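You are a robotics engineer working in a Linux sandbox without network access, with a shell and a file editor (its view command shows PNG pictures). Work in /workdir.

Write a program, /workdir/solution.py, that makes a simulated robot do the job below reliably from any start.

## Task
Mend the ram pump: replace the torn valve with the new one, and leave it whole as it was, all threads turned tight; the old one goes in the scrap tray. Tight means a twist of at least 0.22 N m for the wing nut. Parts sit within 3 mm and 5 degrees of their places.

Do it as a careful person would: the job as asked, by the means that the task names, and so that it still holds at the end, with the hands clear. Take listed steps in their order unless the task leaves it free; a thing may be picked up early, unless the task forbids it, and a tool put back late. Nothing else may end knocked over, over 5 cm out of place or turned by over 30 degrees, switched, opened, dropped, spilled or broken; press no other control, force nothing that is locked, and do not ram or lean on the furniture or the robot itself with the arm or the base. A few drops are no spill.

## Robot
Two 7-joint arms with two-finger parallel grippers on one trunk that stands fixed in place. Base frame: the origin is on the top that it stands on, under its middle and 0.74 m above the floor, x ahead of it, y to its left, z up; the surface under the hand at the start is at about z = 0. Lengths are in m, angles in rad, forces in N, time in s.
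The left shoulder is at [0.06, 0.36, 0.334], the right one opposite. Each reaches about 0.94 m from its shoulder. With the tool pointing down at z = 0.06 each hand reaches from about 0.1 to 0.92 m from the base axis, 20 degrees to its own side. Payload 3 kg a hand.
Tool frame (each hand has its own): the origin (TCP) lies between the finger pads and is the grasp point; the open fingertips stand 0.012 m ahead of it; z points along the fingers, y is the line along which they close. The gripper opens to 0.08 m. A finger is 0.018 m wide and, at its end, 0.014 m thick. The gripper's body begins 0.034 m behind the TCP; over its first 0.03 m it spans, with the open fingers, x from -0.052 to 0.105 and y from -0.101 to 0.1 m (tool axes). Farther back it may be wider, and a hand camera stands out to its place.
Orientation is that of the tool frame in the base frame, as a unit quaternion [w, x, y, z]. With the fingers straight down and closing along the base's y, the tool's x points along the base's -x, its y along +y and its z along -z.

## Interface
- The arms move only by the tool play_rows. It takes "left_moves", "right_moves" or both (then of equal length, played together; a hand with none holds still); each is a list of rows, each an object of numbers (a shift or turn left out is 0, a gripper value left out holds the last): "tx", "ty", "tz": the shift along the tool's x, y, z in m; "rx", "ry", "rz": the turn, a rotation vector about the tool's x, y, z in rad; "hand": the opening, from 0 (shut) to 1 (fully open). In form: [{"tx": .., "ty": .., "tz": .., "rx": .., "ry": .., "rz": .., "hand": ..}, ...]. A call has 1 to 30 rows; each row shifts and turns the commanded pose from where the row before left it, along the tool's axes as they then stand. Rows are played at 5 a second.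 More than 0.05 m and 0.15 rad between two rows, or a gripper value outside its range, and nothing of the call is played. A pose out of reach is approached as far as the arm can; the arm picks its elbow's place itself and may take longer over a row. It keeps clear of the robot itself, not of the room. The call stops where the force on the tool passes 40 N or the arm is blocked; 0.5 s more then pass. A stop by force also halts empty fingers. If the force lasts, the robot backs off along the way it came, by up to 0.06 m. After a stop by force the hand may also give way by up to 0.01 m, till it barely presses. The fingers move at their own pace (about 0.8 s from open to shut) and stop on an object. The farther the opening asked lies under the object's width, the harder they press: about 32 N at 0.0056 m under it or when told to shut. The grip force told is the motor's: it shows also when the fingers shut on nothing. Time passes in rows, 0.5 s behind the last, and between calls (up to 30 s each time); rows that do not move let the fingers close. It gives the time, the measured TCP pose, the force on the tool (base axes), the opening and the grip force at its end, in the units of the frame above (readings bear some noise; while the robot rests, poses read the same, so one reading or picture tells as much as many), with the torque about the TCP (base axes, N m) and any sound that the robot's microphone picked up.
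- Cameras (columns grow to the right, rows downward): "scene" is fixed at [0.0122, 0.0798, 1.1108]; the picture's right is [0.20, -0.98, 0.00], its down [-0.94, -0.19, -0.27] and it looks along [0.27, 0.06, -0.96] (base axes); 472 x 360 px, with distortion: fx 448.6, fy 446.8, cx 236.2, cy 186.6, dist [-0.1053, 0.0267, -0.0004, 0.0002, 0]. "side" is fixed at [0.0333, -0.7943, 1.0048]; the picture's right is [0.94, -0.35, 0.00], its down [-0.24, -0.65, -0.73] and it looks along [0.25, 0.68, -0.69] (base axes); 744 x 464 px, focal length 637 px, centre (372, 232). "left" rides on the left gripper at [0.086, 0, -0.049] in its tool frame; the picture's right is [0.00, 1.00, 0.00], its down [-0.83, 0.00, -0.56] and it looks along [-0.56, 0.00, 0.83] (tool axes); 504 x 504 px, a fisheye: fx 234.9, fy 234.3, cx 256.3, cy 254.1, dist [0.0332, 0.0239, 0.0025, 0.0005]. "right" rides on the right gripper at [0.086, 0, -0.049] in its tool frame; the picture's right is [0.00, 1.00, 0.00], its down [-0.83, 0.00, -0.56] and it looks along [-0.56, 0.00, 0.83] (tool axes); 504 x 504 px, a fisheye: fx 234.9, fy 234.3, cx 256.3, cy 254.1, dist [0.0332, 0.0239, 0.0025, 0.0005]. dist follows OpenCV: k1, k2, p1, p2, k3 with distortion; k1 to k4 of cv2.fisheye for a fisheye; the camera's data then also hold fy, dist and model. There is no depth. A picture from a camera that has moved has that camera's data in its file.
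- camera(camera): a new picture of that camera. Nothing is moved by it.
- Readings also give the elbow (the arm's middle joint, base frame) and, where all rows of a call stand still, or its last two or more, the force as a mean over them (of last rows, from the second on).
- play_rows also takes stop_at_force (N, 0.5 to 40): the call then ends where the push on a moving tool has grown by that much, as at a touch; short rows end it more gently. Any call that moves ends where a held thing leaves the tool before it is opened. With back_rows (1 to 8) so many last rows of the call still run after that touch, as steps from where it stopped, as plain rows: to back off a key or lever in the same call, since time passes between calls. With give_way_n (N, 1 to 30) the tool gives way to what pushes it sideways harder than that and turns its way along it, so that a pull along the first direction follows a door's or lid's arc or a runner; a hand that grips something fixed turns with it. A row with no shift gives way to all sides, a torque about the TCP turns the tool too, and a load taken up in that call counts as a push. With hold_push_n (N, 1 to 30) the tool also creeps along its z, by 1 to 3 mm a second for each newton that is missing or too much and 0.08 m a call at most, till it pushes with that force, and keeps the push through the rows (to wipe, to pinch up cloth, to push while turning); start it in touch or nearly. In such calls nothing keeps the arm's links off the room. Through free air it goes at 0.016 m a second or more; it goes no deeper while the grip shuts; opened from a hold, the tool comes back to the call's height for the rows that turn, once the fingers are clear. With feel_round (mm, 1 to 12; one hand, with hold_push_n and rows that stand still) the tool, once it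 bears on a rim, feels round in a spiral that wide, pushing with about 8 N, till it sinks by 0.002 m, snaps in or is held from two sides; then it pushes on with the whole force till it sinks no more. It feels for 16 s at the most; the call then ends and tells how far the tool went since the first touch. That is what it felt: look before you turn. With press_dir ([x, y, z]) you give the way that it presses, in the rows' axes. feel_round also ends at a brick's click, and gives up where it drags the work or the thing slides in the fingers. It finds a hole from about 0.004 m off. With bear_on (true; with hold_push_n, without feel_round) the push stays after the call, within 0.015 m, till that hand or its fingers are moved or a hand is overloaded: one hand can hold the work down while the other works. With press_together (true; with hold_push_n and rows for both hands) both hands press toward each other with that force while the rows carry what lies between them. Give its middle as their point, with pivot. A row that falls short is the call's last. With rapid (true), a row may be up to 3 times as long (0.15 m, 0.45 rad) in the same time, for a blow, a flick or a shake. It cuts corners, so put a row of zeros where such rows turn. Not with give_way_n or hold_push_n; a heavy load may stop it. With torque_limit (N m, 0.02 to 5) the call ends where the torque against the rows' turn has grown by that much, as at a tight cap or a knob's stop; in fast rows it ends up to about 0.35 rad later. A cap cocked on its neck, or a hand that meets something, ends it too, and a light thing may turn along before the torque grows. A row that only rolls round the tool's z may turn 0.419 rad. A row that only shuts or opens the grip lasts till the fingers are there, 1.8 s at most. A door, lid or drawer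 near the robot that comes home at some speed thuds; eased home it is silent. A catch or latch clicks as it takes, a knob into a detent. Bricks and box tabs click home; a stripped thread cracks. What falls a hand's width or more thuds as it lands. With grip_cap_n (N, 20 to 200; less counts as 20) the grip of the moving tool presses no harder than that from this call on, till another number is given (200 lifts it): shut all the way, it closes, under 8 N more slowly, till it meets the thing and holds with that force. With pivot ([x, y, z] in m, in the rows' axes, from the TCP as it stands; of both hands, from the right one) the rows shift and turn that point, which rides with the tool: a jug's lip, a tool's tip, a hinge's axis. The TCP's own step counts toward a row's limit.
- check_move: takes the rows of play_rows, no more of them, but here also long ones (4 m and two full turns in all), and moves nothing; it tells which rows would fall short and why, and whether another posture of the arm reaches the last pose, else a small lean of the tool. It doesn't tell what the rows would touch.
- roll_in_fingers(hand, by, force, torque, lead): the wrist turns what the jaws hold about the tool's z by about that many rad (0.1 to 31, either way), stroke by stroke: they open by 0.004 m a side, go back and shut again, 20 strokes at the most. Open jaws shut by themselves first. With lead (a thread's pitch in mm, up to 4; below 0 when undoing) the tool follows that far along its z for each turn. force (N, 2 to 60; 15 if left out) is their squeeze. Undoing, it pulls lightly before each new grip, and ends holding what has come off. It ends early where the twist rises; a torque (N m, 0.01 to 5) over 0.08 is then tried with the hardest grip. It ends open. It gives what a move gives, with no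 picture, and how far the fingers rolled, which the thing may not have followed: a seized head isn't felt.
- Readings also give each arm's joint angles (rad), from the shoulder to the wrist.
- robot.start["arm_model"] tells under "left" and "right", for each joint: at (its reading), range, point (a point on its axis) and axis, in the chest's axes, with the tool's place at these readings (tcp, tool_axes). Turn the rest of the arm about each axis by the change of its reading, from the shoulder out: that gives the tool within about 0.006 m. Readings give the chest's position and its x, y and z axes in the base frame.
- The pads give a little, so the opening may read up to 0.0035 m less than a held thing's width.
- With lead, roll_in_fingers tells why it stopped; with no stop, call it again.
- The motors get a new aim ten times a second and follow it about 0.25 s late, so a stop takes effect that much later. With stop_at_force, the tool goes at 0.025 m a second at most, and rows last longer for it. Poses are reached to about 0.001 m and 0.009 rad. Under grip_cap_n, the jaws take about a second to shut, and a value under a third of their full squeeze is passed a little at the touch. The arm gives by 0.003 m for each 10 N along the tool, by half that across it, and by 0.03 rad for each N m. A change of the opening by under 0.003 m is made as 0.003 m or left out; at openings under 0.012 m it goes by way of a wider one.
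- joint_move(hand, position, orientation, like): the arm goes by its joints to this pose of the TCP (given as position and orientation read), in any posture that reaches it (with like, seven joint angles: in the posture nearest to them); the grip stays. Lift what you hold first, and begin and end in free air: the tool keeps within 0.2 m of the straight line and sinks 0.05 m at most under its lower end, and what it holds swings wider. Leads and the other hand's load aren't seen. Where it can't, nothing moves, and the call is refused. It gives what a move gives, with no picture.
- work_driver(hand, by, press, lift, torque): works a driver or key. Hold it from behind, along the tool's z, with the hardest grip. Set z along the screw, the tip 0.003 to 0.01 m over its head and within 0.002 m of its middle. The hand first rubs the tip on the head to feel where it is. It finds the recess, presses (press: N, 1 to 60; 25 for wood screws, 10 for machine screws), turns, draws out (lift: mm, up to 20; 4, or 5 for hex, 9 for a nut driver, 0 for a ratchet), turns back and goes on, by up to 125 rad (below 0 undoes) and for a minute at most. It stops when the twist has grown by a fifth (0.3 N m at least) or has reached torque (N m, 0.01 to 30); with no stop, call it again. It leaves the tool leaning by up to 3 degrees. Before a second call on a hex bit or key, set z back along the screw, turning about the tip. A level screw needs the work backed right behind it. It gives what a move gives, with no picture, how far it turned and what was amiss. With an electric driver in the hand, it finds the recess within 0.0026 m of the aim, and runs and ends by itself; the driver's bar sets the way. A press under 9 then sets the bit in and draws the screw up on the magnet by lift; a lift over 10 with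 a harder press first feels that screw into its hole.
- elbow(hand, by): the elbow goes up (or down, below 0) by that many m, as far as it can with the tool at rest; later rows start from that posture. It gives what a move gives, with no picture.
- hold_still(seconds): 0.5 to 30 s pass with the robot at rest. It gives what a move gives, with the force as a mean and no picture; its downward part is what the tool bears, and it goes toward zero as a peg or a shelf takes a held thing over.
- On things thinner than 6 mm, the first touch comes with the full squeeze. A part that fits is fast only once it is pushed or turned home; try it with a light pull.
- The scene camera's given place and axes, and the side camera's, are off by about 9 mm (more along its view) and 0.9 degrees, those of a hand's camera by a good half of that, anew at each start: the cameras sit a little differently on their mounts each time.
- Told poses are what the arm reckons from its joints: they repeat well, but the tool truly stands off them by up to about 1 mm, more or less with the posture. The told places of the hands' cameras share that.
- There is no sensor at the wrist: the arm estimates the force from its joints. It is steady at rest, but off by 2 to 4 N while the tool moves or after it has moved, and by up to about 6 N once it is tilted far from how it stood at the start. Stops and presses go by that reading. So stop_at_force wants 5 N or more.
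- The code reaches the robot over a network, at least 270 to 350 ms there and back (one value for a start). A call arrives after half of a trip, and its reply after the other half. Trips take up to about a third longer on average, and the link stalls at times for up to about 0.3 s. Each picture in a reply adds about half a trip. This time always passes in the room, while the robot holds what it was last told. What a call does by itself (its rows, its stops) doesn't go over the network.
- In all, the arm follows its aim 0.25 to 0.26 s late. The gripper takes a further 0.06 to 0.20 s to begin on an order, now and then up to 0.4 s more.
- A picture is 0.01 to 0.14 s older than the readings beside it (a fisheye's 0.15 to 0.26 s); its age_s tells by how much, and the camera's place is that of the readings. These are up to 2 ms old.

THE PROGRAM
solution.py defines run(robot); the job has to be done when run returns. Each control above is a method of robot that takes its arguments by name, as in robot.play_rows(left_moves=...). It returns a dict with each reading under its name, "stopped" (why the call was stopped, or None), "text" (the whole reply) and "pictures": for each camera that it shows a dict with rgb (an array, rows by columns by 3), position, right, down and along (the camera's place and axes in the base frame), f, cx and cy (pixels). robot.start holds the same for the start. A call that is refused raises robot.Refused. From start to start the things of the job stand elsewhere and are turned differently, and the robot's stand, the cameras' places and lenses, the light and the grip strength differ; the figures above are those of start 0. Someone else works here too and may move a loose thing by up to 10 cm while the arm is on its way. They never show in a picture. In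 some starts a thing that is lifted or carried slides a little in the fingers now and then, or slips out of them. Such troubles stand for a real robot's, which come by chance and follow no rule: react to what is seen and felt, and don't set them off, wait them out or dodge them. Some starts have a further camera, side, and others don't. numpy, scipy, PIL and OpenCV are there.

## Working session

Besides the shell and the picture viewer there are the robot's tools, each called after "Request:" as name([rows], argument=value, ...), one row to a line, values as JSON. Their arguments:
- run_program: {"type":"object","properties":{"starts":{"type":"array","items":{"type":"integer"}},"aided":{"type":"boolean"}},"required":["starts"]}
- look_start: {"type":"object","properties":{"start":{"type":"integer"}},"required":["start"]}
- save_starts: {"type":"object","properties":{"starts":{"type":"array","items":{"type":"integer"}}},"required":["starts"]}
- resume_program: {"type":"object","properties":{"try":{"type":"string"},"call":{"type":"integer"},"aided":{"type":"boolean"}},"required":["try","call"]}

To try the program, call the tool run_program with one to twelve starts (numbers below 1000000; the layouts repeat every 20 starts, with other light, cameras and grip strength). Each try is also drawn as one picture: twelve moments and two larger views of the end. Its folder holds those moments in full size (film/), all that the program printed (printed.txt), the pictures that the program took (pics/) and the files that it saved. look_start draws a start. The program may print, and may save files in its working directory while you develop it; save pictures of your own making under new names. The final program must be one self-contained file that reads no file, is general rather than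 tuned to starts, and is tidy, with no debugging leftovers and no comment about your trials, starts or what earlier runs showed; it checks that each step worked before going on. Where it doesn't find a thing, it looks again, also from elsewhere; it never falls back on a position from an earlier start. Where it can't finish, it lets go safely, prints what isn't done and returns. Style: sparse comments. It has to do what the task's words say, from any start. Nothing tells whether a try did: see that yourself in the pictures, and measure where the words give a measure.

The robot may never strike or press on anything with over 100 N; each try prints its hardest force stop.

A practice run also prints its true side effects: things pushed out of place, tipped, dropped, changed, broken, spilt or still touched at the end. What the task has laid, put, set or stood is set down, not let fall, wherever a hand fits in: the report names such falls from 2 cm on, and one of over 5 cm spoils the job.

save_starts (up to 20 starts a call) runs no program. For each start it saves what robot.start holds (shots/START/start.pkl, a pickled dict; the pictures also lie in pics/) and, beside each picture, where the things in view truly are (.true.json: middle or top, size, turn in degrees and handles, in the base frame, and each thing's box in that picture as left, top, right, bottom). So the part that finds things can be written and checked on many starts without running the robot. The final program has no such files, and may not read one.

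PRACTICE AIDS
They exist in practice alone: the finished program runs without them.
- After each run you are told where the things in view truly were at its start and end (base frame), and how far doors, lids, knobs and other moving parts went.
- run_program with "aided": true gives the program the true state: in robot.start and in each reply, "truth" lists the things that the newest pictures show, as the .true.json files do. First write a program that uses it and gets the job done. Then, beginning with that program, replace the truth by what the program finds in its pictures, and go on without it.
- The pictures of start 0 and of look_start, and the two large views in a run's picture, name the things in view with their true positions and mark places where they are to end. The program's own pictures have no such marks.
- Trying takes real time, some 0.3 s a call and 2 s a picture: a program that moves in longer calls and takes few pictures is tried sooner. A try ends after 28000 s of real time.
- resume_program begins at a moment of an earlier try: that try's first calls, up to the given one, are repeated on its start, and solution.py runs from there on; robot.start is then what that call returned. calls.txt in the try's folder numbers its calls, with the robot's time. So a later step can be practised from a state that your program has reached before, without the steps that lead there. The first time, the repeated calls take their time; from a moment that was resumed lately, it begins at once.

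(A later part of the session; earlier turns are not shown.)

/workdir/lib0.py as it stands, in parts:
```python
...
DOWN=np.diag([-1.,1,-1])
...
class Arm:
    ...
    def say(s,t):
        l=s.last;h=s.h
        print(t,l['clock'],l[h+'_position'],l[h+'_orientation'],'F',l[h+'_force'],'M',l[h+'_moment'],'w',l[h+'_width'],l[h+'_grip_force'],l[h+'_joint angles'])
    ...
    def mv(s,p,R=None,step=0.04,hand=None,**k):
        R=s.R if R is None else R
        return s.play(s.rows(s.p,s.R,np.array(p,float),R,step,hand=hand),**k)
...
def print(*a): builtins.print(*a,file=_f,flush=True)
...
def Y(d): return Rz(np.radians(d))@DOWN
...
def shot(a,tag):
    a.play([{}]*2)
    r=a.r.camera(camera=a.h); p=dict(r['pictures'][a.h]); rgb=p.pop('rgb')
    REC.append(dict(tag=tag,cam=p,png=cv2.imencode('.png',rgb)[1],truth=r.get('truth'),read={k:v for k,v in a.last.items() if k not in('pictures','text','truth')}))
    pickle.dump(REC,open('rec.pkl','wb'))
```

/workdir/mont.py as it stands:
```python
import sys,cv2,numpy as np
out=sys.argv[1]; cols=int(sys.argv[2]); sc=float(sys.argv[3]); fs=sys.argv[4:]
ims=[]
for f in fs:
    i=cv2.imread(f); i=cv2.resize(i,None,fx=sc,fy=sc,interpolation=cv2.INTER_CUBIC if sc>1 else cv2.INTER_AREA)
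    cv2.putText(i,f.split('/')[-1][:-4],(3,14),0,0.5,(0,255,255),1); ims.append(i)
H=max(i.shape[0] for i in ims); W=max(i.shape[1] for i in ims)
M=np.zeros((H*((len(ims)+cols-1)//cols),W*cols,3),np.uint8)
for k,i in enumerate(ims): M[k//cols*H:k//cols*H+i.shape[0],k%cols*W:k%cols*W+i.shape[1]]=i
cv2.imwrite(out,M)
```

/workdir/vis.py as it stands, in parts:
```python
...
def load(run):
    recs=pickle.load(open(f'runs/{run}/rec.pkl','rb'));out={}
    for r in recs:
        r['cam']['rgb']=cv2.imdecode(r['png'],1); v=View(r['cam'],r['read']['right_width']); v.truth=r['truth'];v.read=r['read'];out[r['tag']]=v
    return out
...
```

View /workdir/m0.png

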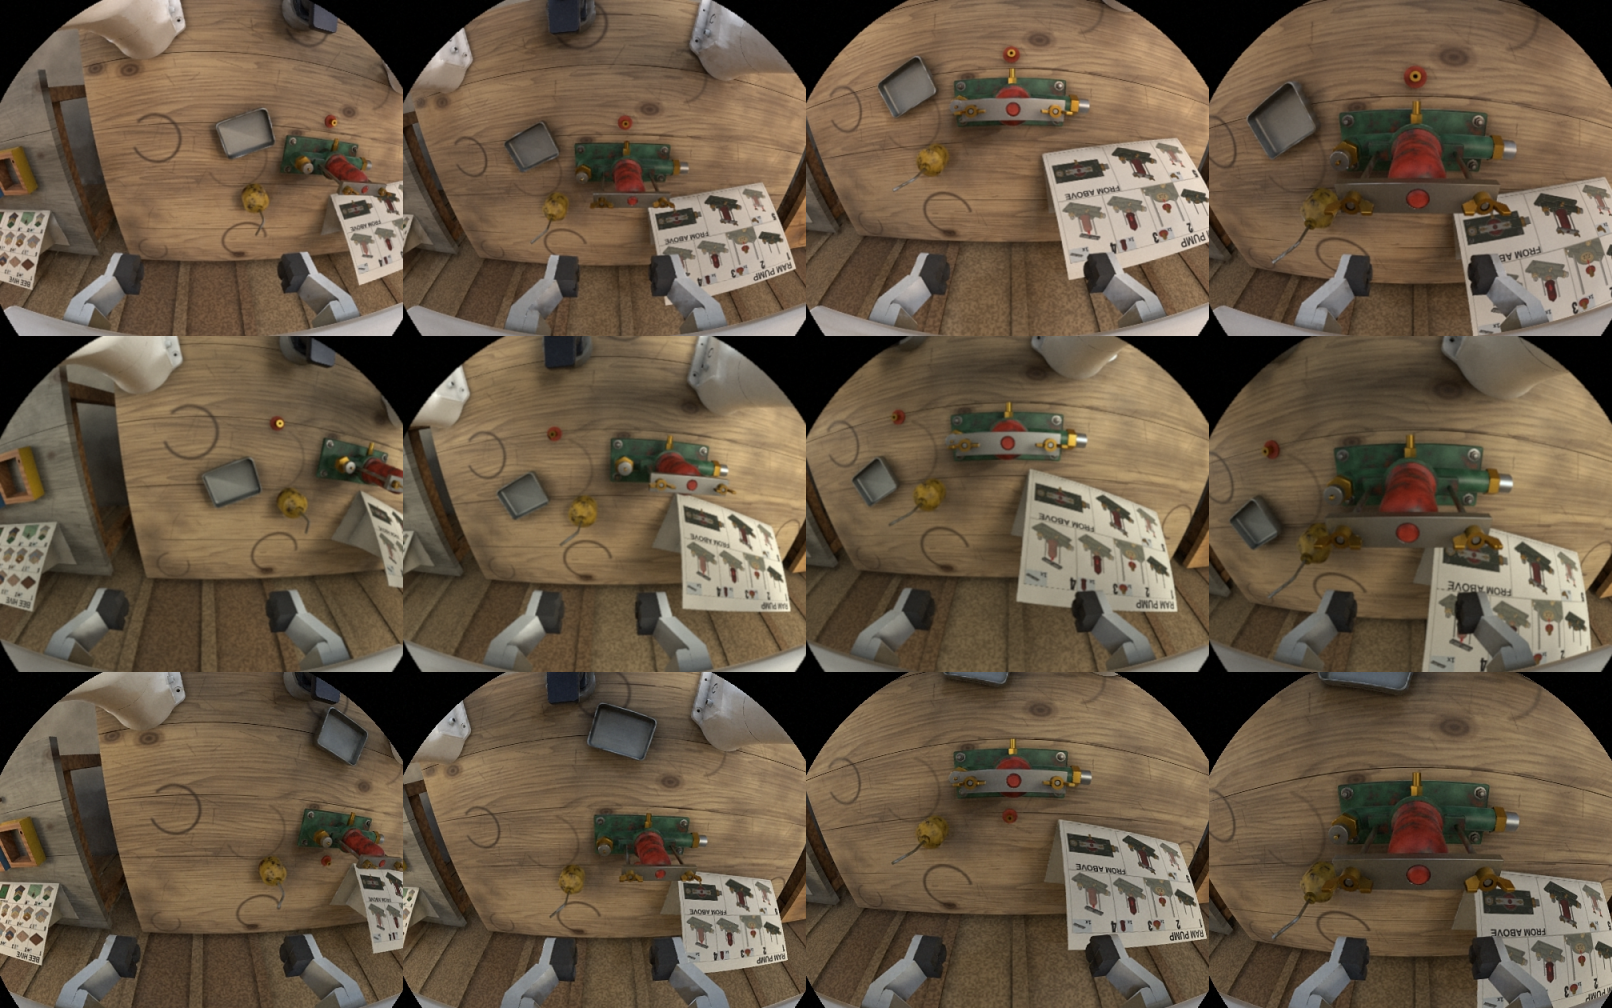

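View /workdir/start0/pics/000_side.png

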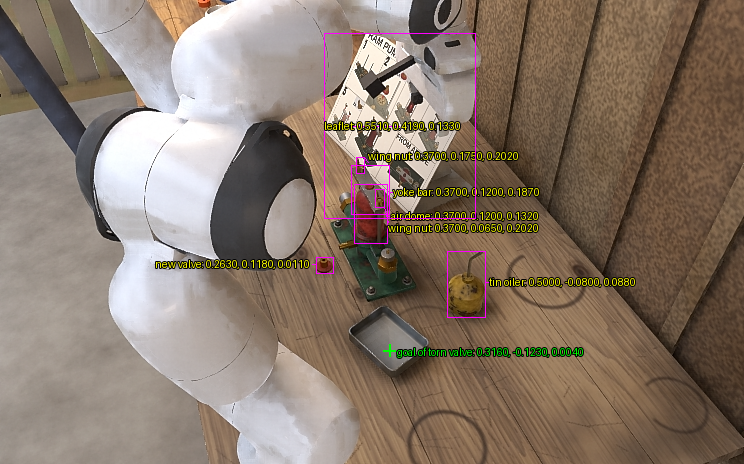

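```bash
cd /workdir && cat > /tmp/a.py <<'E'
import sys;sys.path.insert(0,'/workdir')
from vis import *
d=pickle.load(open('shots/0/start.pkl','rb'));print(d.keys());print(d['arm_model']['right'])
V=load('012_start11')
for k,v in V.items(): print(k,v.read['right_position'],v.read['right_joint angles'],v.read['right_elbow'])
E
python3 /tmp/a.py
cat lib0.py > solution.py; cat >> solution.py <<'E'
def run(robot):
    a=Arm(robot,'right'); b=Arm(robot,'left')
    b.mv([0.33,0.58,0.48],DOWN)
    a.mv([0.25,0.05,0.35],Y(0))
    for p in [(0.107,0.118),(0.07,0.15),(0.116,-0.146),(0.08,-0.15),(0.1,0.0),(0.132,-0.074),(0.2,0.25),(0.474,0.162),(0.49,-0.227),(0.3,-0.36)]:
        ok=[]
        for y in range(-150,271,30):
            rows=a.rows(a.p,a.R,np.array([*p,0.3]),Y(y/2),9,9)+a.rows(np.array([*p,0.3]),Y(y/2),np.array([*p,0.3]),Y(y),9,9)+[dict(tz=0.28)]
            r=robot.check_move(right_moves=rows)
            t=r['text']
            if y in(0,180) and p[0] in (0.107,0.08): print(p,y,{k:v for k,v in r.items() if k not in('pictures','truth')})
            ok.append((y,'short' not in t))
        print(p,[y for y,o in ok if o])
    for p,y in [((0.107,0.118),90),((0.116,-0.146),180)]:
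        a.mv([*p,0.3],Y(y/2));a.mv([*p,0.3],Y(y));a.say('up');a.mv([*p,0.06],stop_at_force=12);a.say('down');print(a.last['right_elbow'])
        robot.camera(camera='side');robot.camera(camera='scene');robot.camera(camera='right')
        a.mv([*p,0.3])
E
```

```text
dict_keys(['stopped', 'text', 'clock', 'left_position', 'left_orientation', 'left_force', 'left_moment', 'left_width', 'left_grip_force', 'left_joint angles', 'left_elbow', 'right_position', 'right_orientation', 'right_force', 'right_moment', 'right_width', 'right_grip_force', 'right_joint angles', 'right_elbow', 'chest position', 'chest axes', 'pictures', 'arm_model'])
{'at': [0.51958, -0.30316, 0.18204, 2.0567, 0.05515, 1.38387, 0.68365], 'range': [[-2.86234, 2.86234], [-1.72788, 1.72788], [-2.86234, 2.86234], [0.10472, 3.03687], [-2.86234, 2.86234], [-0.57596, 3.12414], [-3.64774, 2.07694]], 'point': [[0.06, -0.36, 0.0], [0.06, -0.36, 0.0], [-0.0219, -0.4068, 0.3016], [0.0379, -0.3554, 0.3258], [0.3395, -0.104, 0.3353], [0.3395, -0.104, 0.3353], [0.4078, -0.0485, 0.2283]], 'axis': [[0.0, 0.0, 1.0], [-0.4965, 0.868, 0.0], [-0.2591, -0.1482, 0.9544], [-0.6383, 0.7679, -0.0541], [0.762, 0.6203, -0.1861], [-0.6313, 0.7755, 0.0001], [-0.0003, -0.0001, -1.0]], 'slides': [False, False, False, False, False, False, False], 'tcp': [0.4077, -0.0485, 0.1283], 'tool_axes': [[-1.0, 0.0005, 0.0003], [0.0005, 1.0, -0.0001], [-0.0003, -0.0001, -1.0]]}
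s1 [0.2998, -0.2197, 0.4195] [0.576, -0.92, -0.033, 2.611, -0.026, 1.45, 0.559] [-0.1071, -0.4719, 0.5911]
s2 [0.2704, 0.0799, 0.4204] [0.682, -0.251, 0.4, 2.094, 0.101, 1.281, 1.042] [0.036, -0.3379, 0.6589]
s3 [0.4301, 0.1699, 0.3997] [0.644, 0.293, 0.374, 1.527, -0.108, 1.342, 1.026] [0.174, -0.2369, 0.6141]
c0 [0.3702, 0.1695, 0.2703] [0.677, 0.274, 0.391, 1.895, -0.122, 0.997, 1.122] [0.164, -0.236, 0.618]
c90 [0.3701, 0.1699, 0.2701] [0.511, 0.3, 0.574, 1.892, -0.192, 1.005, -0.4] [0.1768, -0.2429, 0.615]
c180 [0.3702, 0.1698, 0.2704] [0.358, 0.339, 0.747, 1.888, -0.271, 1.019, -1.902] [0.1919, -0.2511, 0.612]
s4 [0.4099, 0.0199, 0.399] [0.127, -0.178, 0.654, 2.054, 0.119, 1.225, -2.238] [0.0619, -0.309, 0.6569]
t1 [0.37, 0.1194, 0.3008] [0.194, -0.049, 0.778, 2.32, 0.639, 0.518, -1.096] [0.0911, -0.2948, 0.653]
t2 [0.3706, 0.2, 0.2998] [0.721, 0.693, 0.62, 1.218, -0.499, 1.784, -0.253] [0.219, -0.157, 0.534]
t3 [0.4003, 0.1709, 0.2993] [0.485, 0.506, 0.515, 1.51, 0.133, 1.447, 0.941] [0.2321, -0.2232, 0.5749]
t4 [0.3401, 0.1696, 0.2803] [0.738, 0.159, 0.436, 2.07, -0.595, 0.852, 1.545] [0.128, -0.2511, 0.6341]
c-70 [0.3705, 0.1705, 0.2798] [1.799, 0.351, -0.833, 1.876, 0.295, 1.042, 2.068] [0.0829, -0.1892, 0.6119]
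```

Request:
run_program(starts=[10], aided=true)

```text
start 10: the program ran to its end; ended at 88 s after 166 calls; force stops 0; side effects: none; picture: runs/013_start10/film.png
truly, at the start (base frame, m): new valve middle [0.107, 0.118, 0.011], turned -169.0 degrees; air dome middle [0.27, 0.12, 0.132], turned -90.0 degrees; yoke bar middle [0.27, 0.12, 0.187], turned -90.0 degrees; wing nut middle [0.27, 0.175, 0.202], turned -90.0 degrees; wing nut middle [0.27, 0.065, 0.202], turned -90.0 degrees; ram scrap top [0.262, -0.15, 0.004], turned -61.0 degrees; leaflet middle [0.472, 0.393, 0.133], turned -78.0 degrees; tin oiler middle [0.4, -0.08, 0.088], turned -86.0 degrees
truly, at the end (base frame, m): new valve middle [0.107, 0.118, 0.011], turned -169.0 degrees; air dome middle [0.27, 0.12, 0.132], turned -90.0 degrees; yoke bar middle [0.27, 0.12, 0.187], turned -90.0 degrees; wing nut middle [0.27, 0.175, 0.202], turned -90.0 degrees; wing nut middle [0.27, 0.065, 0.202], turned -90.0 degrees; ram scrap top [0.262, -0.15, 0.004], turned -61.0 degrees; scrap tray middle [0.262, -0.15, 0.014], turned -61.0 degrees; tin oiler middle [0.4, -0.08, 0.088], turned -86.0 degrees
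```

```bash
cd /workdir && cut -c1-700 runs/013_start10/log.txt; ls runs/013_start10/pics; python3 mont.py m0.png 2 0.9 runs/013_start10/pics/00[4-9]_s*.png
```

```text
(0.107, 0.118) 0 {'stopped': None, 'text': 'right hand would fall short: row 1, 2, 3 (row 1: the arm would meet the other arm; short by 0.008 m and 0.0 rad; another posture of the arm reaches the last pose)', 'right hand would fall short': 'row 1, 2, 3 (row 1: the arm would meet the other arm; short by 0.008 m and 0.0 rad; another posture of the arm reaches the last pose)'}
(0.107, 0.118) 180 {'stopped': None, 'text': 'right hand would fall short: row 2, 3 (row 2: the arm would meet the other arm; short by 0.0 m and 0.14 rad; another posture of the arm reaches the last pose)', 'right hand would fall short': 'row 2, 3 (row 2: the arm would meet the other arm; short by 0.0 m and 0.14 rad; another posture of the arm reaches the last pose)'}
(0.107, 0.118) [90, 120, 150]
(0.07, 0.15) [120]
(0.116, -0.146) []
(0.08, -0.15) 0 {'stopped': None, 'text': 'right hand would fall short: row 3 (row 3: joint 2, 4 at its end (1 is at the shoulder); short by 0.241 m and 0.0 rad; another posture of the arm reaches the last pose)', 'right hand would fall short': 'row 3 (row 3: joint 2, 4 at its end (1 is at the shoulder); short by 0.241 m and 0.0 rad; another posture of the arm reaches the last pose)'}
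(0.08, -0.15) 180 {'stopped': None, 'text': 'right hand would fall short: row 3 (row 3: joint 2, 4 at its end (1 is at the shoulder); short by 0.241 m and 0.0 rad; another posture of the arm reaches the last pose)', 'right hand would fall short': 'row 3 (row 3: joint 2, 4 at its end (1 is at the shoulder); short by 0.241 m and 0.0 rad; another posture of the arm reaches the last pose)'}
(0.08, -0.15) []
(0.1, 0.0) [-30, 30, 150, 180, 210]
(0.132, -0.074) [0, 30, 60, 90, 120, 150, 180, 210, 240]
(0.2, 0.25) []
(0.474, 0.162) [-90, -60, -30, 0, 30, 60, 90, 120, 150, 180, 210, 240, 270]
(0.49, -0.227) [-150, -120, -90, -60, -30, 0, 30, 60, 90, 120, 150, 180, 210, 240, 270]
(0.3, -0.36) []
up 61.1 [0.1075, 0.1188, 0.3001] [-0.001, 0.71, -0.705, -0.003] F [1.3, -1.1, -1.4] M [0.14, 0.15, 0.0] w 0.08 0.0 [0.937, -0.188, 0.52, 2.342, 0.119, 0.962, -0.197]
down 71.5 [0.1075, 0.1168, 0.0604] [-0.001, 0.708, -0.706, -0.003] F [1.0, -0.3, -0.1] M [0.05, -0.01, 0.04] w 0.08 0.0 [1.031, 0.384, 0.377, 2.442, -0.387, 0.361, 0.175]
[0.1311, -0.182, 0.5981]
up 80.7 [0.1159, -0.1464, 0.2995] [0.006, 1.0, -0.002, 0.001] F [-0.7, 0.8, 0.9] M [-0.09, -0.11, -0.04] w 0.08 0.0 [1.445, -1.164, -0.124, 3.012, -0.122, 1.306, -1.709]
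down 85.0 [0.1161, -0.145, 0.2394] [0.008, 1.0, -0.003, 0.0] F [0.2, 0.2, 0.6] M [0.05, -0.02, 0.05] w 0.08 0.0 [0.351, -1.723, 1.035, 3.033, 1.037, 1.784, -2.693]
[-0.264, -0.4031, 0.3279]
000_left.json
000_left.png
000_right.json
000_right.png
000_scene.json
000_scene.png
000_side.json
000_side.png
168_side.json
168_side.png
169_scene.json
169_scene.png
170_right.json
170_right.png
177_side.json
177_side.png
178_scene.json
178_scene.png
179_right.json
179_right.png[ WARN:0@0.008] global loadsave.cpp:275 findDecoder imread_('runs/013_start10/pics/00[4-9]_s*.png'): can't open/read file: check file path/integrity
Traceback (most recent call last):
  File "/workdir/mont.py", line 5, in <module>
    i=cv2.imread(f); i=cv2.resize(i,None,fx=sc,fy=sc,interpolation=cv2.INTER_CUBIC if sc>1 else cv2.INTER_AREA)
                       ~~~~~~~~~~^^^^^^^^^^^^^^^^^^^^^^^^^^^^^^^^^^^^^^^^^^^^^^^^^^^^^^^^^^^^^^^^^^^^^^^^^^^^^^
cv2.error: OpenCV(4.12.0) /io/opencv/modules/imgproc/src/resize.cpp:4208: error: (-215:Assertion failed) !ssize.empty() in function 'resize'
```

View /workdir/runs/013_start10/film.png

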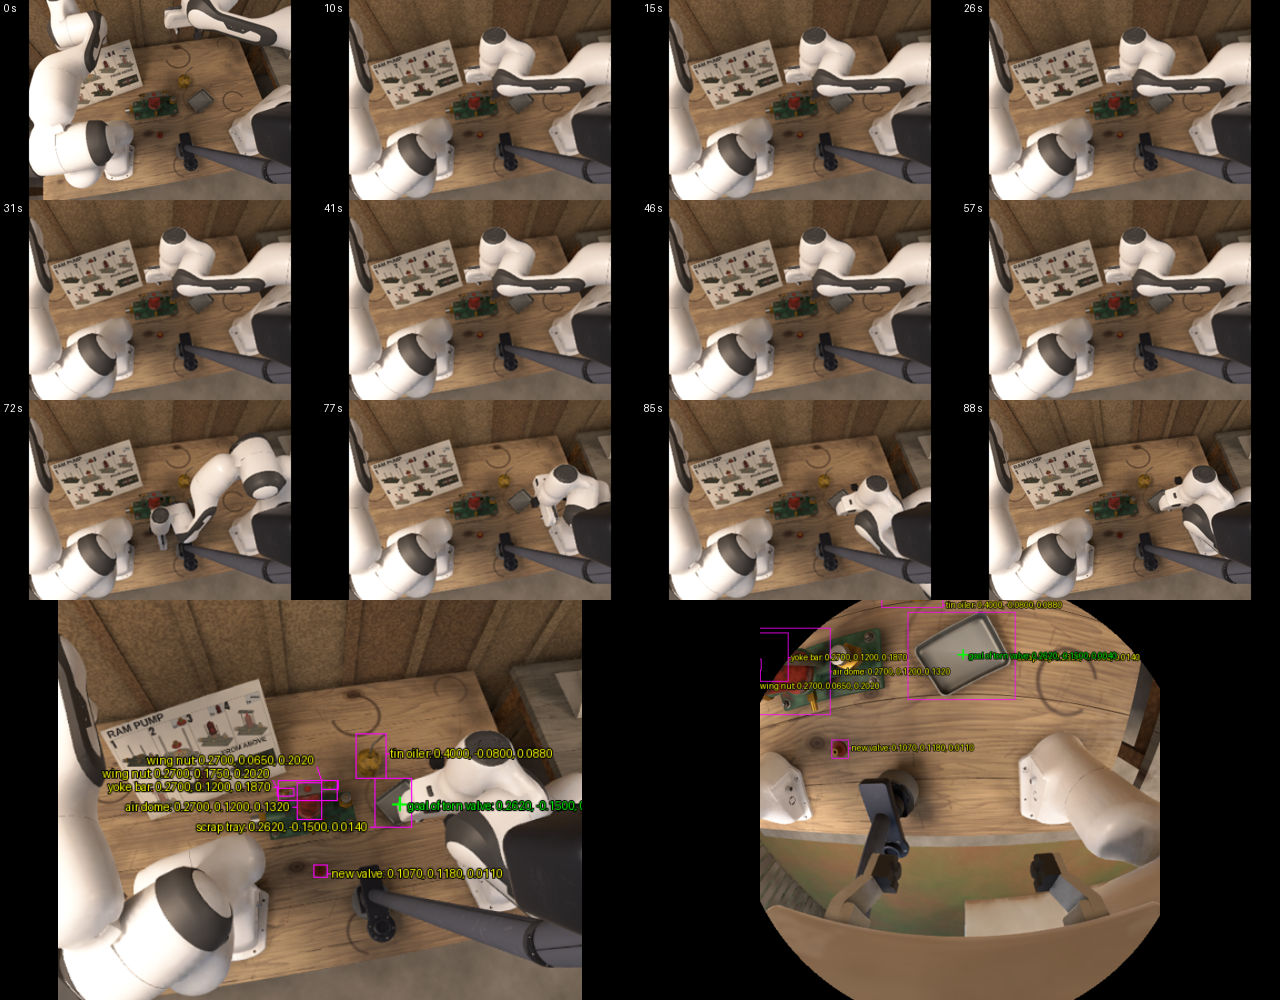

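```bash
cd /workdir && cat lib0.py > solution.py; cat >> solution.py <<'E'
def chk(robot,a,p,y,y0):
    top=np.array([p[0],p[1],0.3])
    rows=a.rows(a.p,a.R,top,Y((y+y0)/2),9,9)+a.rows(top,Y((y+y0)/2),top,Y(y),9,9)+[dict(tz=0.3-p[2])]
    r=robot.check_move(**{a.h+'_moves':rows});k=[v for k,v in r.items() if 'short' in k]
    return 'ok' if not k else k[0].split('(')[0].strip()[4:].replace(' ','')+('A' if 'other arm' in k[0] else 'J' if 'joint' in k[0] else '?'+k[0]),r
def run(robot):
    a=Arm(robot,'right'); b=Arm(robot,'left')
    b.mv([0.33,0.58,0.48],DOWN)
    a.mv([0.3,0.05,0.33],Y(90))
    print(chk(robot,a,(0.3,0.1,0.2),90,90)[1]['text'])
    for park in [(0.33,0.58,0.48),(0.45,0.55,0.55),(0.25,0.72,0.48),(0.06,0.78,0.48)]:
        b.mv(park,DOWN);print('PARK',park,b.last['left_joint angles'],b.last['left_elbow'])
        for p in [(0.27,0.275,0.2),(0.27,0.22,0.09),(0.107,0.118,0.02),(0.164,0.152,0.02)]:
            print(p,[(y,chk(robot,a,p,y,90)[0]) for y in range(0,211,30)])
    b.mv([0.33,0.58,0.48],DOWN)
    a.mv([0.3,-0.3,0.48],Y(0));a.mv([0.25,-0.72,0.48],Y(0))
    b.mv([0.4,0.3,0.45],Y(0));b.mv([0.3,0,0.33],Y(-20))
    for p in [(0.2,-0.259,0.02),(0.116,-0.146,0.02),(0.249,-0.242,0.02),(0.127,-0.091,0.02),(0.285,-0.195,0.02),(0.107,0.118,0.02),(0.474,0.162,0.02),(0.3,-0.36,0.02)]:
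        print(p,[(y,chk(robot,b,p,y,-20)[0]) for y in range(-150,121,30)])
E
```

```text
(no output)
```

Request:
run_program(starts=[7], aided=true)

```text
start 7: the program ran to its end; ended at 92 s after 220 calls; force stops 0; side effects: none; picture: runs/014_start7/film.png
truly, at the start (base frame, m): new valve middle [0.2, -0.044, 0.011], turned 165.0 degrees; air dome middle [0.27, 0.22, 0.132], turned -90.0 degrees; yoke bar middle [0.27, 0.22, 0.187], turned -90.0 degrees; wing nut middle [0.27, 0.275, 0.202], turned -90.0 degrees; wing nut middle [0.27, 0.165, 0.202], turned -90.0 degrees; ram scrap top [0.354, -0.147, 0.004], turned -68.0 degrees; leaflet middle [0.49, 0.451, 0.133], turned -104.0 degrees; tin oiler middle [0.4, 0.02, 0.088], turned -86.0 degrees
truly, at the end (base frame, m): new valve middle [0.2, -0.044, 0.011], turned 165.0 degrees; air dome middle [0.27, 0.22, 0.132], turned -90.0 degrees; yoke bar middle [0.27, 0.22, 0.187], turned -90.0 degrees; wing nut middle [0.27, 0.275, 0.202], turned -90.0 degrees; wing nut middle [0.27, 0.165, 0.202], turned -90.0 degrees; ram scrap top [0.354, -0.147, 0.004], turned -68.0 degrees; tin oiler middle [0.4, 0.02, 0.088], turned -86.0 degrees; scrap tray middle [0.354, -0.147, 0.014], turned -68.0 degrees
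```

```bash
cd /workdir && cut -c1-500 runs/014_start7/log.txt | tr -d "'"
```

```text
every row is in reach
PARK (0.33, 0.58, 0.48) [-0.093, -0.74, -0.405, 2.3, -0.276, 1.539, -0.391] [-0.1, 0.378, 0.618]
(0.27, 0.275, 0.2) [(0, ok), (30, ok), (60, ok), (90, ok), (120, ok), (150, ok), (180, ok), (210, ok)]
(0.27, 0.22, 0.09) [(0, ok), (30, ok), (60, ok), (90, ok), (120, ok), (150, ok), (180, ok), (210, ok)]
(0.107, 0.118, 0.02) [(0, 2,3A), (30, 2,3A), (60, ok), (90, ok), (120, ok), (150, ok), (180, 3A), (210, 2,3A)]
(0.164, 0.152, 0.02) [(0, 1,2,3A), (30, 2,3A), (60, ok), (90, ok), (120, ok), (150, ok), (180, ok), (210, 2,3A)]
PARK (0.45, 0.55, 0.55) [0.01, -0.391, -0.36, 1.888, -0.134, 1.621, -0.33] [0.0107, 0.389, 0.6559]
(0.27, 0.275, 0.2) [(0, ok), (30, ok), (60, ok), (90, ok), (120, ok), (150, ok), (180, ok), (210, ok)]
(0.27, 0.22, 0.09) [(0, ok), (30, ok), (60, ok), (90, ok), (120, ok), (150, ok), (180, ok), (210, ok)]
(0.107, 0.118, 0.02) [(0, 2,3A), (30, 2,3A), (60, ok), (90, ok), (120, ok), (150, ok), (180, ok), (210, 2,3A)]
(0.164, 0.152, 0.02) [(0, 1,2,3A), (30, 2,3A), (60, ok), (90, ok), (120, ok), (150, ok), (180, ok), (210, 2,3A)]
PARK (0.25, 0.72, 0.48) [-0.166, -0.66, -0.663, 2.154, -0.387, 1.539, -0.707] [-0.0892, 0.387, 0.624]
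(0.27, 0.275, 0.2) [(0, ok), (30, ok), (60, ok), (90, ok), (120, ok), (150, ok), (180, ok), (210, ok)]
(0.27, 0.22, 0.09) [(0, ok), (30, ok), (60, ok), (90, ok), (120, ok), (150, ok), (180, ok), (210, ok)]
(0.107, 0.118, 0.02) [(0, 2,3A), (30, 2,3A), (60, ok), (90, ok), (120, ok), (150, ok), (180, 2,3A), (210, 2,3A)]
(0.164, 0.152, 0.02) [(0, 1,2,3A), (30, 1,2,3A), (60, 2,3A), (90, ok), (120, ok), (150, ok), (180, ok), (210, 2,3A)]
PARK (0.06, 0.78, 0.48) [-0.316, -0.82, -0.85, 2.096, -0.579, 1.648, -1.028] [-0.144, 0.359, 0.589]
(0.27, 0.275, 0.2) [(0, ok), (30, ok), (60, ok), (90, ok), (120, ok), (150, ok), (180, ok), (210, ok)]
(0.27, 0.22, 0.09) [(0, ok), (30, ok), (60, ok), (90, ok), (120, ok), (150, ok), (180, ok), (210, ok)]
(0.107, 0.118, 0.02) [(0, 2,3A), (30, 2,3A), (60, ok), (90, ok), (120, ok), (150, ok), (180, 2,3A), (210, 2,3A)]
(0.164, 0.152, 0.02) [(0, 1,2,3A), (30, 1,2,3A), (60, 2,3A), (90, ok), (120, ok), (150, ok), (180, ok), (210, 2,3A)]
(0.2, -0.259, 0.02) [(-150, 1A), (-120, 1,2,3A), (-90, 1,2,3A), (-60, 2,3A), (-30, "3?row 3 (row 3: the arm would meet the robots body; short by 0.099 m and 0.0 rad; no clear posture reaches the last pose from here; it does with the tool turned by [-0.454, 0.262, 0.0] rad about the base axes)"), (0, 2,3A), (30, 1,2,3A), (60, 1,2,3A), (90, 1,2,3A), (120, "2,3?row 2, 3 (row 2: the arm would meet the robots body; short by 0.0 m and 0.908 rad; no clear posture reaches the last pose
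(0.116, -0.146, 0.02) [(-150, ok), (-120, ok), (-90, ok), (-60, 1,2,3A), (-30, 1,2,3A), (0, ok), (30, ok), (60, 2,3A), (90, 2,3A), (120, 1,2,3A)]
(0.249, -0.242, 0.02) [(-150, ok), (-120, ok), (-90, ok), (-60, ok), (-30, ok), (0, ok), (30, ok), (60, ok), (90, "2,3?row 2, 3 (row 2: the arm would meet the robots body; short by 0.0 m and 0.262 rad; another posture of the arm reaches the last pose)"), (120, "2,3?row 2, 3 (row 2: the arm would meet the robots body; short by 0.0 m and 0.785 rad; another posture of the arm reaches the last pose)")]
(0.127, -0.091, 0.02) [(-150, ok), (-120, ok), (-90, ok), (-60, ok), (-30, ok), (0, ok), (30, ok), (60, "3?row 3 (row 3: the arm would meet the robots body; short by 0.115 m and 0.0 rad; another posture of the arm reaches the last pose)"), (90, "2,3?row 2, 3 (row 2: the arm would meet the robots body; short by 0.0 m and 0.401 rad; another posture of the arm reaches the last pose)"), (120, "2,3?row 2, 3 (row 2: the arm would meet the robots body; short by 0.0 m and 0.942 rad; ano
(0.285, -0.195, 0.02) [(-150, ok), (-120, ok), (-90, ok), (-60, ok), (-30, ok), (0, ok), (30, ok), (60, ok), (90, "2,3?row 2, 3 (row 2: the arm would meet the robots body; short by 0.0 m and 0.122 rad; another posture of the arm reaches the last pose)"), (120, "2,3?row 2, 3 (row 2: the arm would meet the robots body; short by 0.0 m and 0.646 rad; another posture of the arm reaches the last pose)")]
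(0.107, 0.118, 0.02) [(-150, 3J), (-120, 3J), (-90, 3J), (-60, 3J), (-30, 3J), (0, 3J), (30, 3J), (60, 3J), (90, 3J), (120, 2,3J)]
(0.474, 0.162, 0.02) [(-150, ok), (-120, ok), (-90, ok), (-60, ok), (-30, ok), (0, ok), (30, ok), (60, ok), (90, ok), (120, ok)]
(0.3, -0.36, 0.02) [(-150, ok), (-120, ok), (-90, ok), (-60, ok), (-30, ok), (0, ok), (30, ok), (60, ok), (90, 2,3J), (120, 2,3J)]
```

```bash
cd /workdir && cat lib0.py > solution.py; cat >> solution.py <<'E'
def run(robot):
    a=Arm(robot,'right'); b=Arm(robot,'left')
    c=np.array([t['centre'] for t in robot.start['truth'] if t['name']=='yoke bar'][0]); c[2]=0
    b.mv([0.36,0.60,0.50],DOWN)
    a.mv([0.32,-0.22,0.42],Y(0)); shot(a,'s1')
    a.mv([0.28,0.08,0.42],Y(0)); shot(a,'s2')
    a.mv([0.40,0.12,0.42],Y(170)); shot(a,'s3')
    a.mv([0.42,-0.20,0.42],Y(170)); shot(a,'s4')
    a.mv(c+[0,0,0.38],Y(180)); shot(a,'h180')
    a.mv(c+[0,0,0.27],Y(180),hand=0.5); shot(a,'c180')
    a.mv(c+[0,0,0.27],Y(90),hand=0.2); shot(a,'c90')
    a.mv(c+[0,0,0.27],Y(0),hand=0.7); shot(a,'c0')
    a.mv(c+[0,0,0.38],Y(0),hand=1); shot(a,'h0')
E
```

```text
(no output)
```

Request:
run_program(starts=[101,103,104,105,106,108,110,112,114,115,117,118], aided=true)

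```text
start 101: the program ran to its end; ended at 45 s after 28 calls; force stops 0; side effects: none; picture: runs/015_start101/film.png
truly, at the start (base frame, m): new valve middle [0.264, -0.103, 0.011], turned 59.0 degrees; air dome middle [0.37, 0.07, 0.132], turned -90.0 degrees; yoke bar middle [0.37, 0.07, 0.187], turned -90.0 degrees; wing nut middle [0.37, 0.125, 0.202], turned -90.0 degrees; wing nut middle [0.37, 0.015, 0.202], turned -90.0 degrees; ram scrap top [0.405, -0.276, 0.004], turned -103.0 degrees; tin oiler middle [0.5, -0.13, 0.088], turned -86.0 degrees; scrap tray middle [0.405, -0.276, 0.014], turned -103.0 degrees; leaflet middle [0.611, 0.37, 0.133], turned -105.0 degrees
truly, at the end (base frame, m): new valve middle [0.264, -0.103, 0.011], turned 59.0 degrees; air dome middle [0.37, 0.07, 0.132], turned -90.0 degrees; yoke bar middle [0.37, 0.07, 0.187], turned -90.0 degrees; wing nut middle [0.37, 0.125, 0.202], turned -90.0 degrees; wing nut middle [0.37, 0.015, 0.202], turned -90.0 degrees; ram scrap top [0.405, -0.276, 0.004], turned -103.0 degrees; tin oiler middle [0.5, -0.13, 0.088], turned -86.0 degrees

start 103: the program ran to its end; ended at 43 s after 28 calls; force stops 0; side effects: none; picture: runs/015_start103/film.png
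truly, at the start (base frame, m): new valve middle [0.142, 0.106, 0.011], turned 94.0 degrees; air dome middle [0.32, 0.17, 0.132], turned -90.0 degrees; yoke bar middle [0.32, 0.17, 0.187], turned -90.0 degrees; wing nut middle [0.32, 0.225, 0.202], turned -90.0 degrees; wing nut middle [0.32, 0.115, 0.202], turned -90.0 degrees; ram scrap top [0.26, -0.091, 0.004], turned -62.0 degrees; tin oiler middle [0.45, -0.03, 0.088], turned -86.0 degrees; leaflet middle [0.505, 0.364, 0.133], turned -86.0 degrees
truly, at the end (base frame, m): new valve middle [0.142, 0.106, 0.011], turned 94.0 degrees; air dome middle [0.32, 0.17, 0.132], turned -90.0 degrees; yoke bar middle [0.32, 0.17, 0.187], turned -90.0 degrees; wing nut middle [0.32, 0.225, 0.202], turned -90.0 degrees; wing nut middle [0.32, 0.115, 0.202], turned -90.0 degrees; ram scrap top [0.26, -0.091, 0.004], turned -62.0 degrees; leaflet middle [0.505, 0.364, 0.133], turned -86.0 degrees; tin oiler middle [0.45, -0.03, 0.088], turned -86.0 degrees

start 104: the program ran to its end; ended at 43 s after 28 calls; force stops 0; side effects: none; picture: runs/015_start104/film.png
truly, at the start (base frame, m): new valve middle [0.206, 0.055, 0.011], turned -102.0 degrees; air dome middle [0.32, 0.07, 0.132], turned -90.0 degrees; yoke bar middle [0.32, 0.07, 0.187], turned -90.0 degrees; wing nut middle [0.32, 0.125, 0.202], turned -90.0 degrees; wing nut middle [0.32, 0.015, 0.202], turned -90.0 degrees; ram scrap top [0.116, -0.146, 0.004], turned -34.0 degrees; leaflet middle [0.607, 0.356, 0.133], turned -96.0 degrees; tin oiler middle [0.45, -0.13, 0.088], turned -86.0 degrees
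truly, at the end (base frame, m): new valve middle [0.206, 0.055, 0.011], turned -102.0 degrees; air dome middle [0.32, 0.07, 0.132], turned -90.0 degrees; yoke bar middle [0.32, 0.07, 0.187], turned -90.0 degrees; wing nut middle [0.32, 0.125, 0.202], turned -90.0 degrees; wing nut middle [0.32, 0.015, 0.202], turned -90.0 degrees; ram scrap top [0.116, -0.146, 0.004], turned -34.0 degrees; tin oiler middle [0.45, -0.13, 0.088], turned -86.0 degrees

start 105: the program ran to its end; ended at 45 s after 28 calls; force stops 0; side effects: none; picture: runs/015_start105/film.png
truly, at the start (base frame, m): new valve middle [0.215, -0.079, 0.011], turned -25.0 degrees; air dome middle [0.32, 0.02, 0.132], turned -90.0 degrees; yoke bar middle [0.32, 0.02, 0.187], turned -90.0 degrees; wing nut middle [0.32, 0.075, 0.202], turned -90.0 degrees; wing nut middle [0.32, -0.035, 0.202], turned -90.0 degrees; ram scrap top [0.249, -0.242, 0.004], turned -114.0 degrees; leaflet middle [0.623, 0.212, 0.133], turned -88.0 degrees
truly, at the end (base frame, m): new valve middle [0.215, -0.079, 0.011], turned -25.0 degrees; air dome middle [0.32, 0.02, 0.132], turned -90.0 degrees; yoke bar middle [0.32, 0.02, 0.187], turned -90.0 degrees; wing nut middle [0.32, 0.075, 0.202], turned -90.0 degrees; wing nut middle [0.32, -0.035, 0.202], turned -90.0 degrees; ram scrap top [0.249, -0.242, 0.004], turned -114.0 degrees; tin oiler middle [0.45, -0.18, 0.088], turned -86.0 degrees

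start 106: the program ran to its end; ended at 45 s after 28 calls; force stops 0; side effects: none; picture: runs/015_start106/film.png
truly, at the start (base frame, m): new valve middle [0.285, -0.195, 0.011], turned -20.0 degrees; air dome middle [0.37, 0.12, 0.132], turned -90.0 degrees; yoke bar middle [0.37, 0.12, 0.187], turned -90.0 degrees; wing nut middle [0.37, 0.175, 0.202], turned -90.0 degrees; wing nut middle [0.37, 0.065, 0.202], turned -90.0 degrees; ram scrap top [0.431, -0.223, 0.004], turned -118.0 degrees; leaflet middle [0.641, 0.446, 0.133], turned -100.0 degrees; tin oiler middle [0.5, -0.08, 0.088], turned -86.0 degrees
truly, at the end (base frame, m): new valve middle [0.285, -0.195, 0.011], turned -20.0 degrees; air dome middle [0.37, 0.12, 0.132], turned -90.0 degrees; yoke bar middle [0.37, 0.12, 0.187], turned -90.0 degrees; wing nut middle [0.37, 0.175, 0.202], turned -90.0 degrees; wing nut middle [0.37, 0.065, 0.202], turned -90.0 degrees; ram scrap top [0.431, -0.223, 0.004], turned -118.0 degrees; tin oiler middle [0.5, -0.08, 0.088], turned -86.0 degrees

start 108: the program ran to its end; ended at 45 s after 28 calls; force stops 0; side effects: none; picture: runs/015_start108/film.png
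truly, at the start (base frame, m): new valve middle [0.241, 0.016, 0.011], turned -52.0 degrees; air dome middle [0.37, 0.12, 0.132], turned -90.0 degrees; yoke bar middle [0.37, 0.12, 0.187], turned -90.0 degrees; wing nut middle [0.37, 0.175, 0.202], turned -90.0 degrees; wing nut middle [0.37, 0.065, 0.202], turned -90.0 degrees; ram scrap top [0.127, -0.091, 0.004], turned -11.0 degrees; leaflet middle [0.621, 0.287, 0.133], turned -99.0 degrees; tin oiler middle [0.5, -0.08, 0.088], turned -86.0 degrees
truly, at the end (base frame, m): new valve middle [0.241, 0.016, 0.011], turned -52.0 degrees; air dome middle [0.37, 0.12, 0.132], turned -90.0 degrees; yoke bar middle [0.37, 0.12, 0.187], turned -90.0 degrees; wing nut middle [0.37, 0.175, 0.202], turned -90.0 degrees; wing nut middle [0.37, 0.065, 0.202], turned -90.0 degrees; ram scrap top [0.127, -0.091, 0.004], turned -11.0 degrees; leaflet middle [0.621, 0.287, 0.133], turned -99.0 degrees; tin oiler middle [0.5, -0.08, 0.088], turned -86.0 degrees

start 110: the program ran to its end; ended at 44 s after 28 calls; force stops 0; side effects: none; picture: runs/015_start110/film.png
truly, at the start (base frame, m): new valve middle [0.107, 0.118, 0.011], turned -169.0 degrees; air dome middle [0.27, 0.12, 0.132], turned -90.0 degrees; yoke bar middle [0.27, 0.12, 0.187], turned -90.0 degrees; wing nut middle [0.27, 0.175, 0.202], turned -90.0 degrees; wing nut middle [0.27, 0.065, 0.202], turned -90.0 degrees; ram scrap top [0.262, -0.15, 0.004], turned -61.0 degrees; leaflet middle [0.472, 0.393, 0.133], turned -78.0 degrees; tin oiler middle [0.4, -0.08, 0.088], turned -86.0 degrees
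truly, at the end (base frame, m): new valve middle [0.107, 0.118, 0.011], turned -169.0 degrees; air dome middle [0.27, 0.12, 0.132], turned -90.0 degrees; yoke bar middle [0.27, 0.12, 0.187], turned -90.0 degrees; wing nut middle [0.27, 0.175, 0.202], turned -90.0 degrees; wing nut middle [0.27, 0.065, 0.202], turned -90.0 degrees; ram scrap top [0.262, -0.15, 0.004], turned -61.0 degrees; tin oiler middle [0.4, -0.08, 0.088], turned -86.0 degrees; leaflet middle [0.472, 0.393, 0.133], turned -78.0 degrees

start 112: the program ran to its end; ended at 44 s after 28 calls; force stops 0; side effects: none; picture: runs/015_start112/film.png
truly, at the start (base frame, m): new valve middle [0.363, -0.119, 0.011], turned -154.0 degrees; air dome middle [0.32, 0.07, 0.132], turned -90.0 degrees; yoke bar middle [0.32, 0.07, 0.187], turned -90.0 degrees; wing nut middle [0.32, 0.125, 0.202], turned -90.0 degrees; wing nut middle [0.32, 0.015, 0.202], turned -90.0 degrees; ram scrap top [0.176, 0.053, 0.004], turned 3.0 degrees; leaflet middle [0.5, 0.339, 0.133], turned -86.0 degrees
truly, at the end (base frame, m): new valve middle [0.363, -0.119, 0.011], turned -154.0 degrees; air dome middle [0.32, 0.07, 0.132], turned -90.0 degrees; yoke bar middle [0.32, 0.07, 0.187], turned -90.0 degrees; wing nut middle [0.32, 0.125, 0.202], turned -90.0 degrees; wing nut middle [0.32, 0.015, 0.202], turned -90.0 degrees; ram scrap top [0.176, 0.053, 0.004], turned 3.0 degrees; scrap tray middle [0.176, 0.053, 0.014], turned 3.0 degrees; tin oiler middle [0.45, -0.13, 0.088], turned -86.0 degrees; leaflet middle [0.5, 0.339, 0.133], turned -86.0 degrees

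start 114: the program ran to its end; ended at 42 s after 28 calls; force stops 0; side effects: none; picture: runs/015_start114/film.png
truly, at the start (base frame, m): new valve middle [0.339, -0.036, 0.011], turned -54.0 degrees; air dome middle [0.32, 0.17, 0.132], turned -90.0 degrees; yoke bar middle [0.32, 0.17, 0.187], turned -90.0 degrees; wing nut middle [0.32, 0.225, 0.202], turned -90.0 degrees; wing nut middle [0.32, 0.115, 0.202], turned -90.0 degrees; ram scrap top [0.422, -0.184, 0.004], turned -63.0 degrees; leaflet middle [0.536, 0.392, 0.133], turned -101.0 degrees
truly, at the end (base frame, m): new valve middle [0.339, -0.036, 0.011], turned -54.0 degrees; air dome middle [0.32, 0.17, 0.132], turned -90.0 degrees; yoke bar middle [0.32, 0.17, 0.187], turned -90.0 degrees; wing nut middle [0.32, 0.225, 0.202], turned -90.0 degrees; wing nut middle [0.32, 0.115, 0.202], turned -90.0 degrees; ram scrap top [0.422, -0.184, 0.004], turned -63.0 degrees; tin oiler middle [0.45, -0.03, 0.088], turned -86.0 degrees; leaflet middle [0.536, 0.392, 0.133], turned -101.0 degrees

start 115: the program ran to its end; ended at 45 s after 28 calls; force stops 0; side effects: none; picture: runs/015_start115/film.png
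truly, at the start (base frame, m): new valve middle [0.308, -0.048, 0.011], turned 90.0 degrees; air dome middle [0.37, 0.17, 0.132], turned -90.0 degrees; yoke bar middle [0.37, 0.17, 0.187], turned -90.0 degrees; wing nut middle [0.37, 0.225, 0.202], turned -90.0 degrees; wing nut middle [0.37, 0.115, 0.202], turned -90.0 degrees; ram scrap top [0.446, -0.199, 0.004], turned -95.0 degrees; tin oiler middle [0.5, -0.03, 0.088], turned -86.0 degrees; leaflet middle [0.582, 0.53, 0.133], turned -93.0 degrees
truly, at the end (base frame, m): new valve middle [0.308, -0.048, 0.011], turned 90.0 degrees; air dome middle [0.37, 0.17, 0.132], turned -90.0 degrees; yoke bar middle [0.37, 0.17, 0.187], turned -90.0 degrees; wing nut middle [0.37, 0.225, 0.202], turned -90.0 degrees; wing nut middle [0.37, 0.115, 0.202], turned -90.0 degrees; ram scrap top [0.446, -0.199, 0.004], turned -95.0 degrees; tin oiler middle [0.5, -0.03, 0.088], turned -86.0 degrees

start 117: the program ran to its end; ended at 42 s after 28 calls; force stops 0; side effects: none; picture: runs/015_start117/film.png
truly, at the start (base frame, m): new valve middle [0.146, 0.092, 0.011], turned 77.0 degrees; air dome middle [0.32, 0.17, 0.132], turned -90.0 degrees; yoke bar middle [0.32, 0.17, 0.187], turned -90.0 degrees; wing nut middle [0.32, 0.225, 0.202], turned -90.0 degrees; wing nut middle [0.32, 0.115, 0.202], turned -90.0 degrees; ram scrap top [0.37, -0.207, 0.004], turned -75.0 degrees; leaflet middle [0.621, 0.416, 0.133], turned -91.0 degrees; tin oiler middle [0.45, -0.03, 0.088], turned -86.0 degrees
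truly, at the end (base frame, m): new valve middle [0.146, 0.092, 0.011], turned 77.0 degrees; air dome middle [0.32, 0.17, 0.132], turned -90.0 degrees; yoke bar middle [0.32, 0.17, 0.187], turned -90.0 degrees; wing nut middle [0.32, 0.225, 0.202], turned -90.0 degrees; wing nut middle [0.32, 0.115, 0.202], turned -90.0 degrees; ram scrap top [0.37, -0.207, 0.004], turned -75.0 degrees; tin oiler middle [0.45, -0.03, 0.088], turned -86.0 degrees

start 118: the program ran to its end; ended at 46 s after 28 calls; force stops 0; side effects: none; picture: runs/015_start118/film.png
truly, at the start (base frame, m): new valve middle [0.164, 0.152, 0.011], turned 171.0 degrees; air dome middle [0.32, 0.17, 0.132], turned -90.0 degrees; yoke bar middle [0.32, 0.17, 0.187], turned -90.0 degrees; wing nut middle [0.32, 0.225, 0.202], turned -90.0 degrees; wing nut middle [0.32, 0.115, 0.202], turned -90.0 degrees; ram scrap top [0.303, -0.187, 0.004], turned -83.0 degrees; tin oiler middle [0.45, -0.03, 0.088], turned -86.0 degrees; leaflet middle [0.554, 0.346, 0.133], turned -70.0 degrees
truly, at the end (base frame, m): new valve middle [0.164, 0.152, 0.011], turned 171.0 degrees; air dome middle [0.32, 0.17, 0.132], turned -90.0 degrees; yoke bar middle [0.32, 0.17, 0.187], turned -90.0 degrees; wing nut middle [0.32, 0.225, 0.202], turned -90.0 degrees; wing nut middle [0.32, 0.115, 0.202], turned -90.0 degrees; ram scrap top [0.303, -0.187, 0.004], turned -83.0 degrees; leaflet middle [0.554, 0.346, 0.133], turned -70.0 degrees; tin oiler middle [0.45, -0.03, 0.088], turned -86.0 degrees
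```

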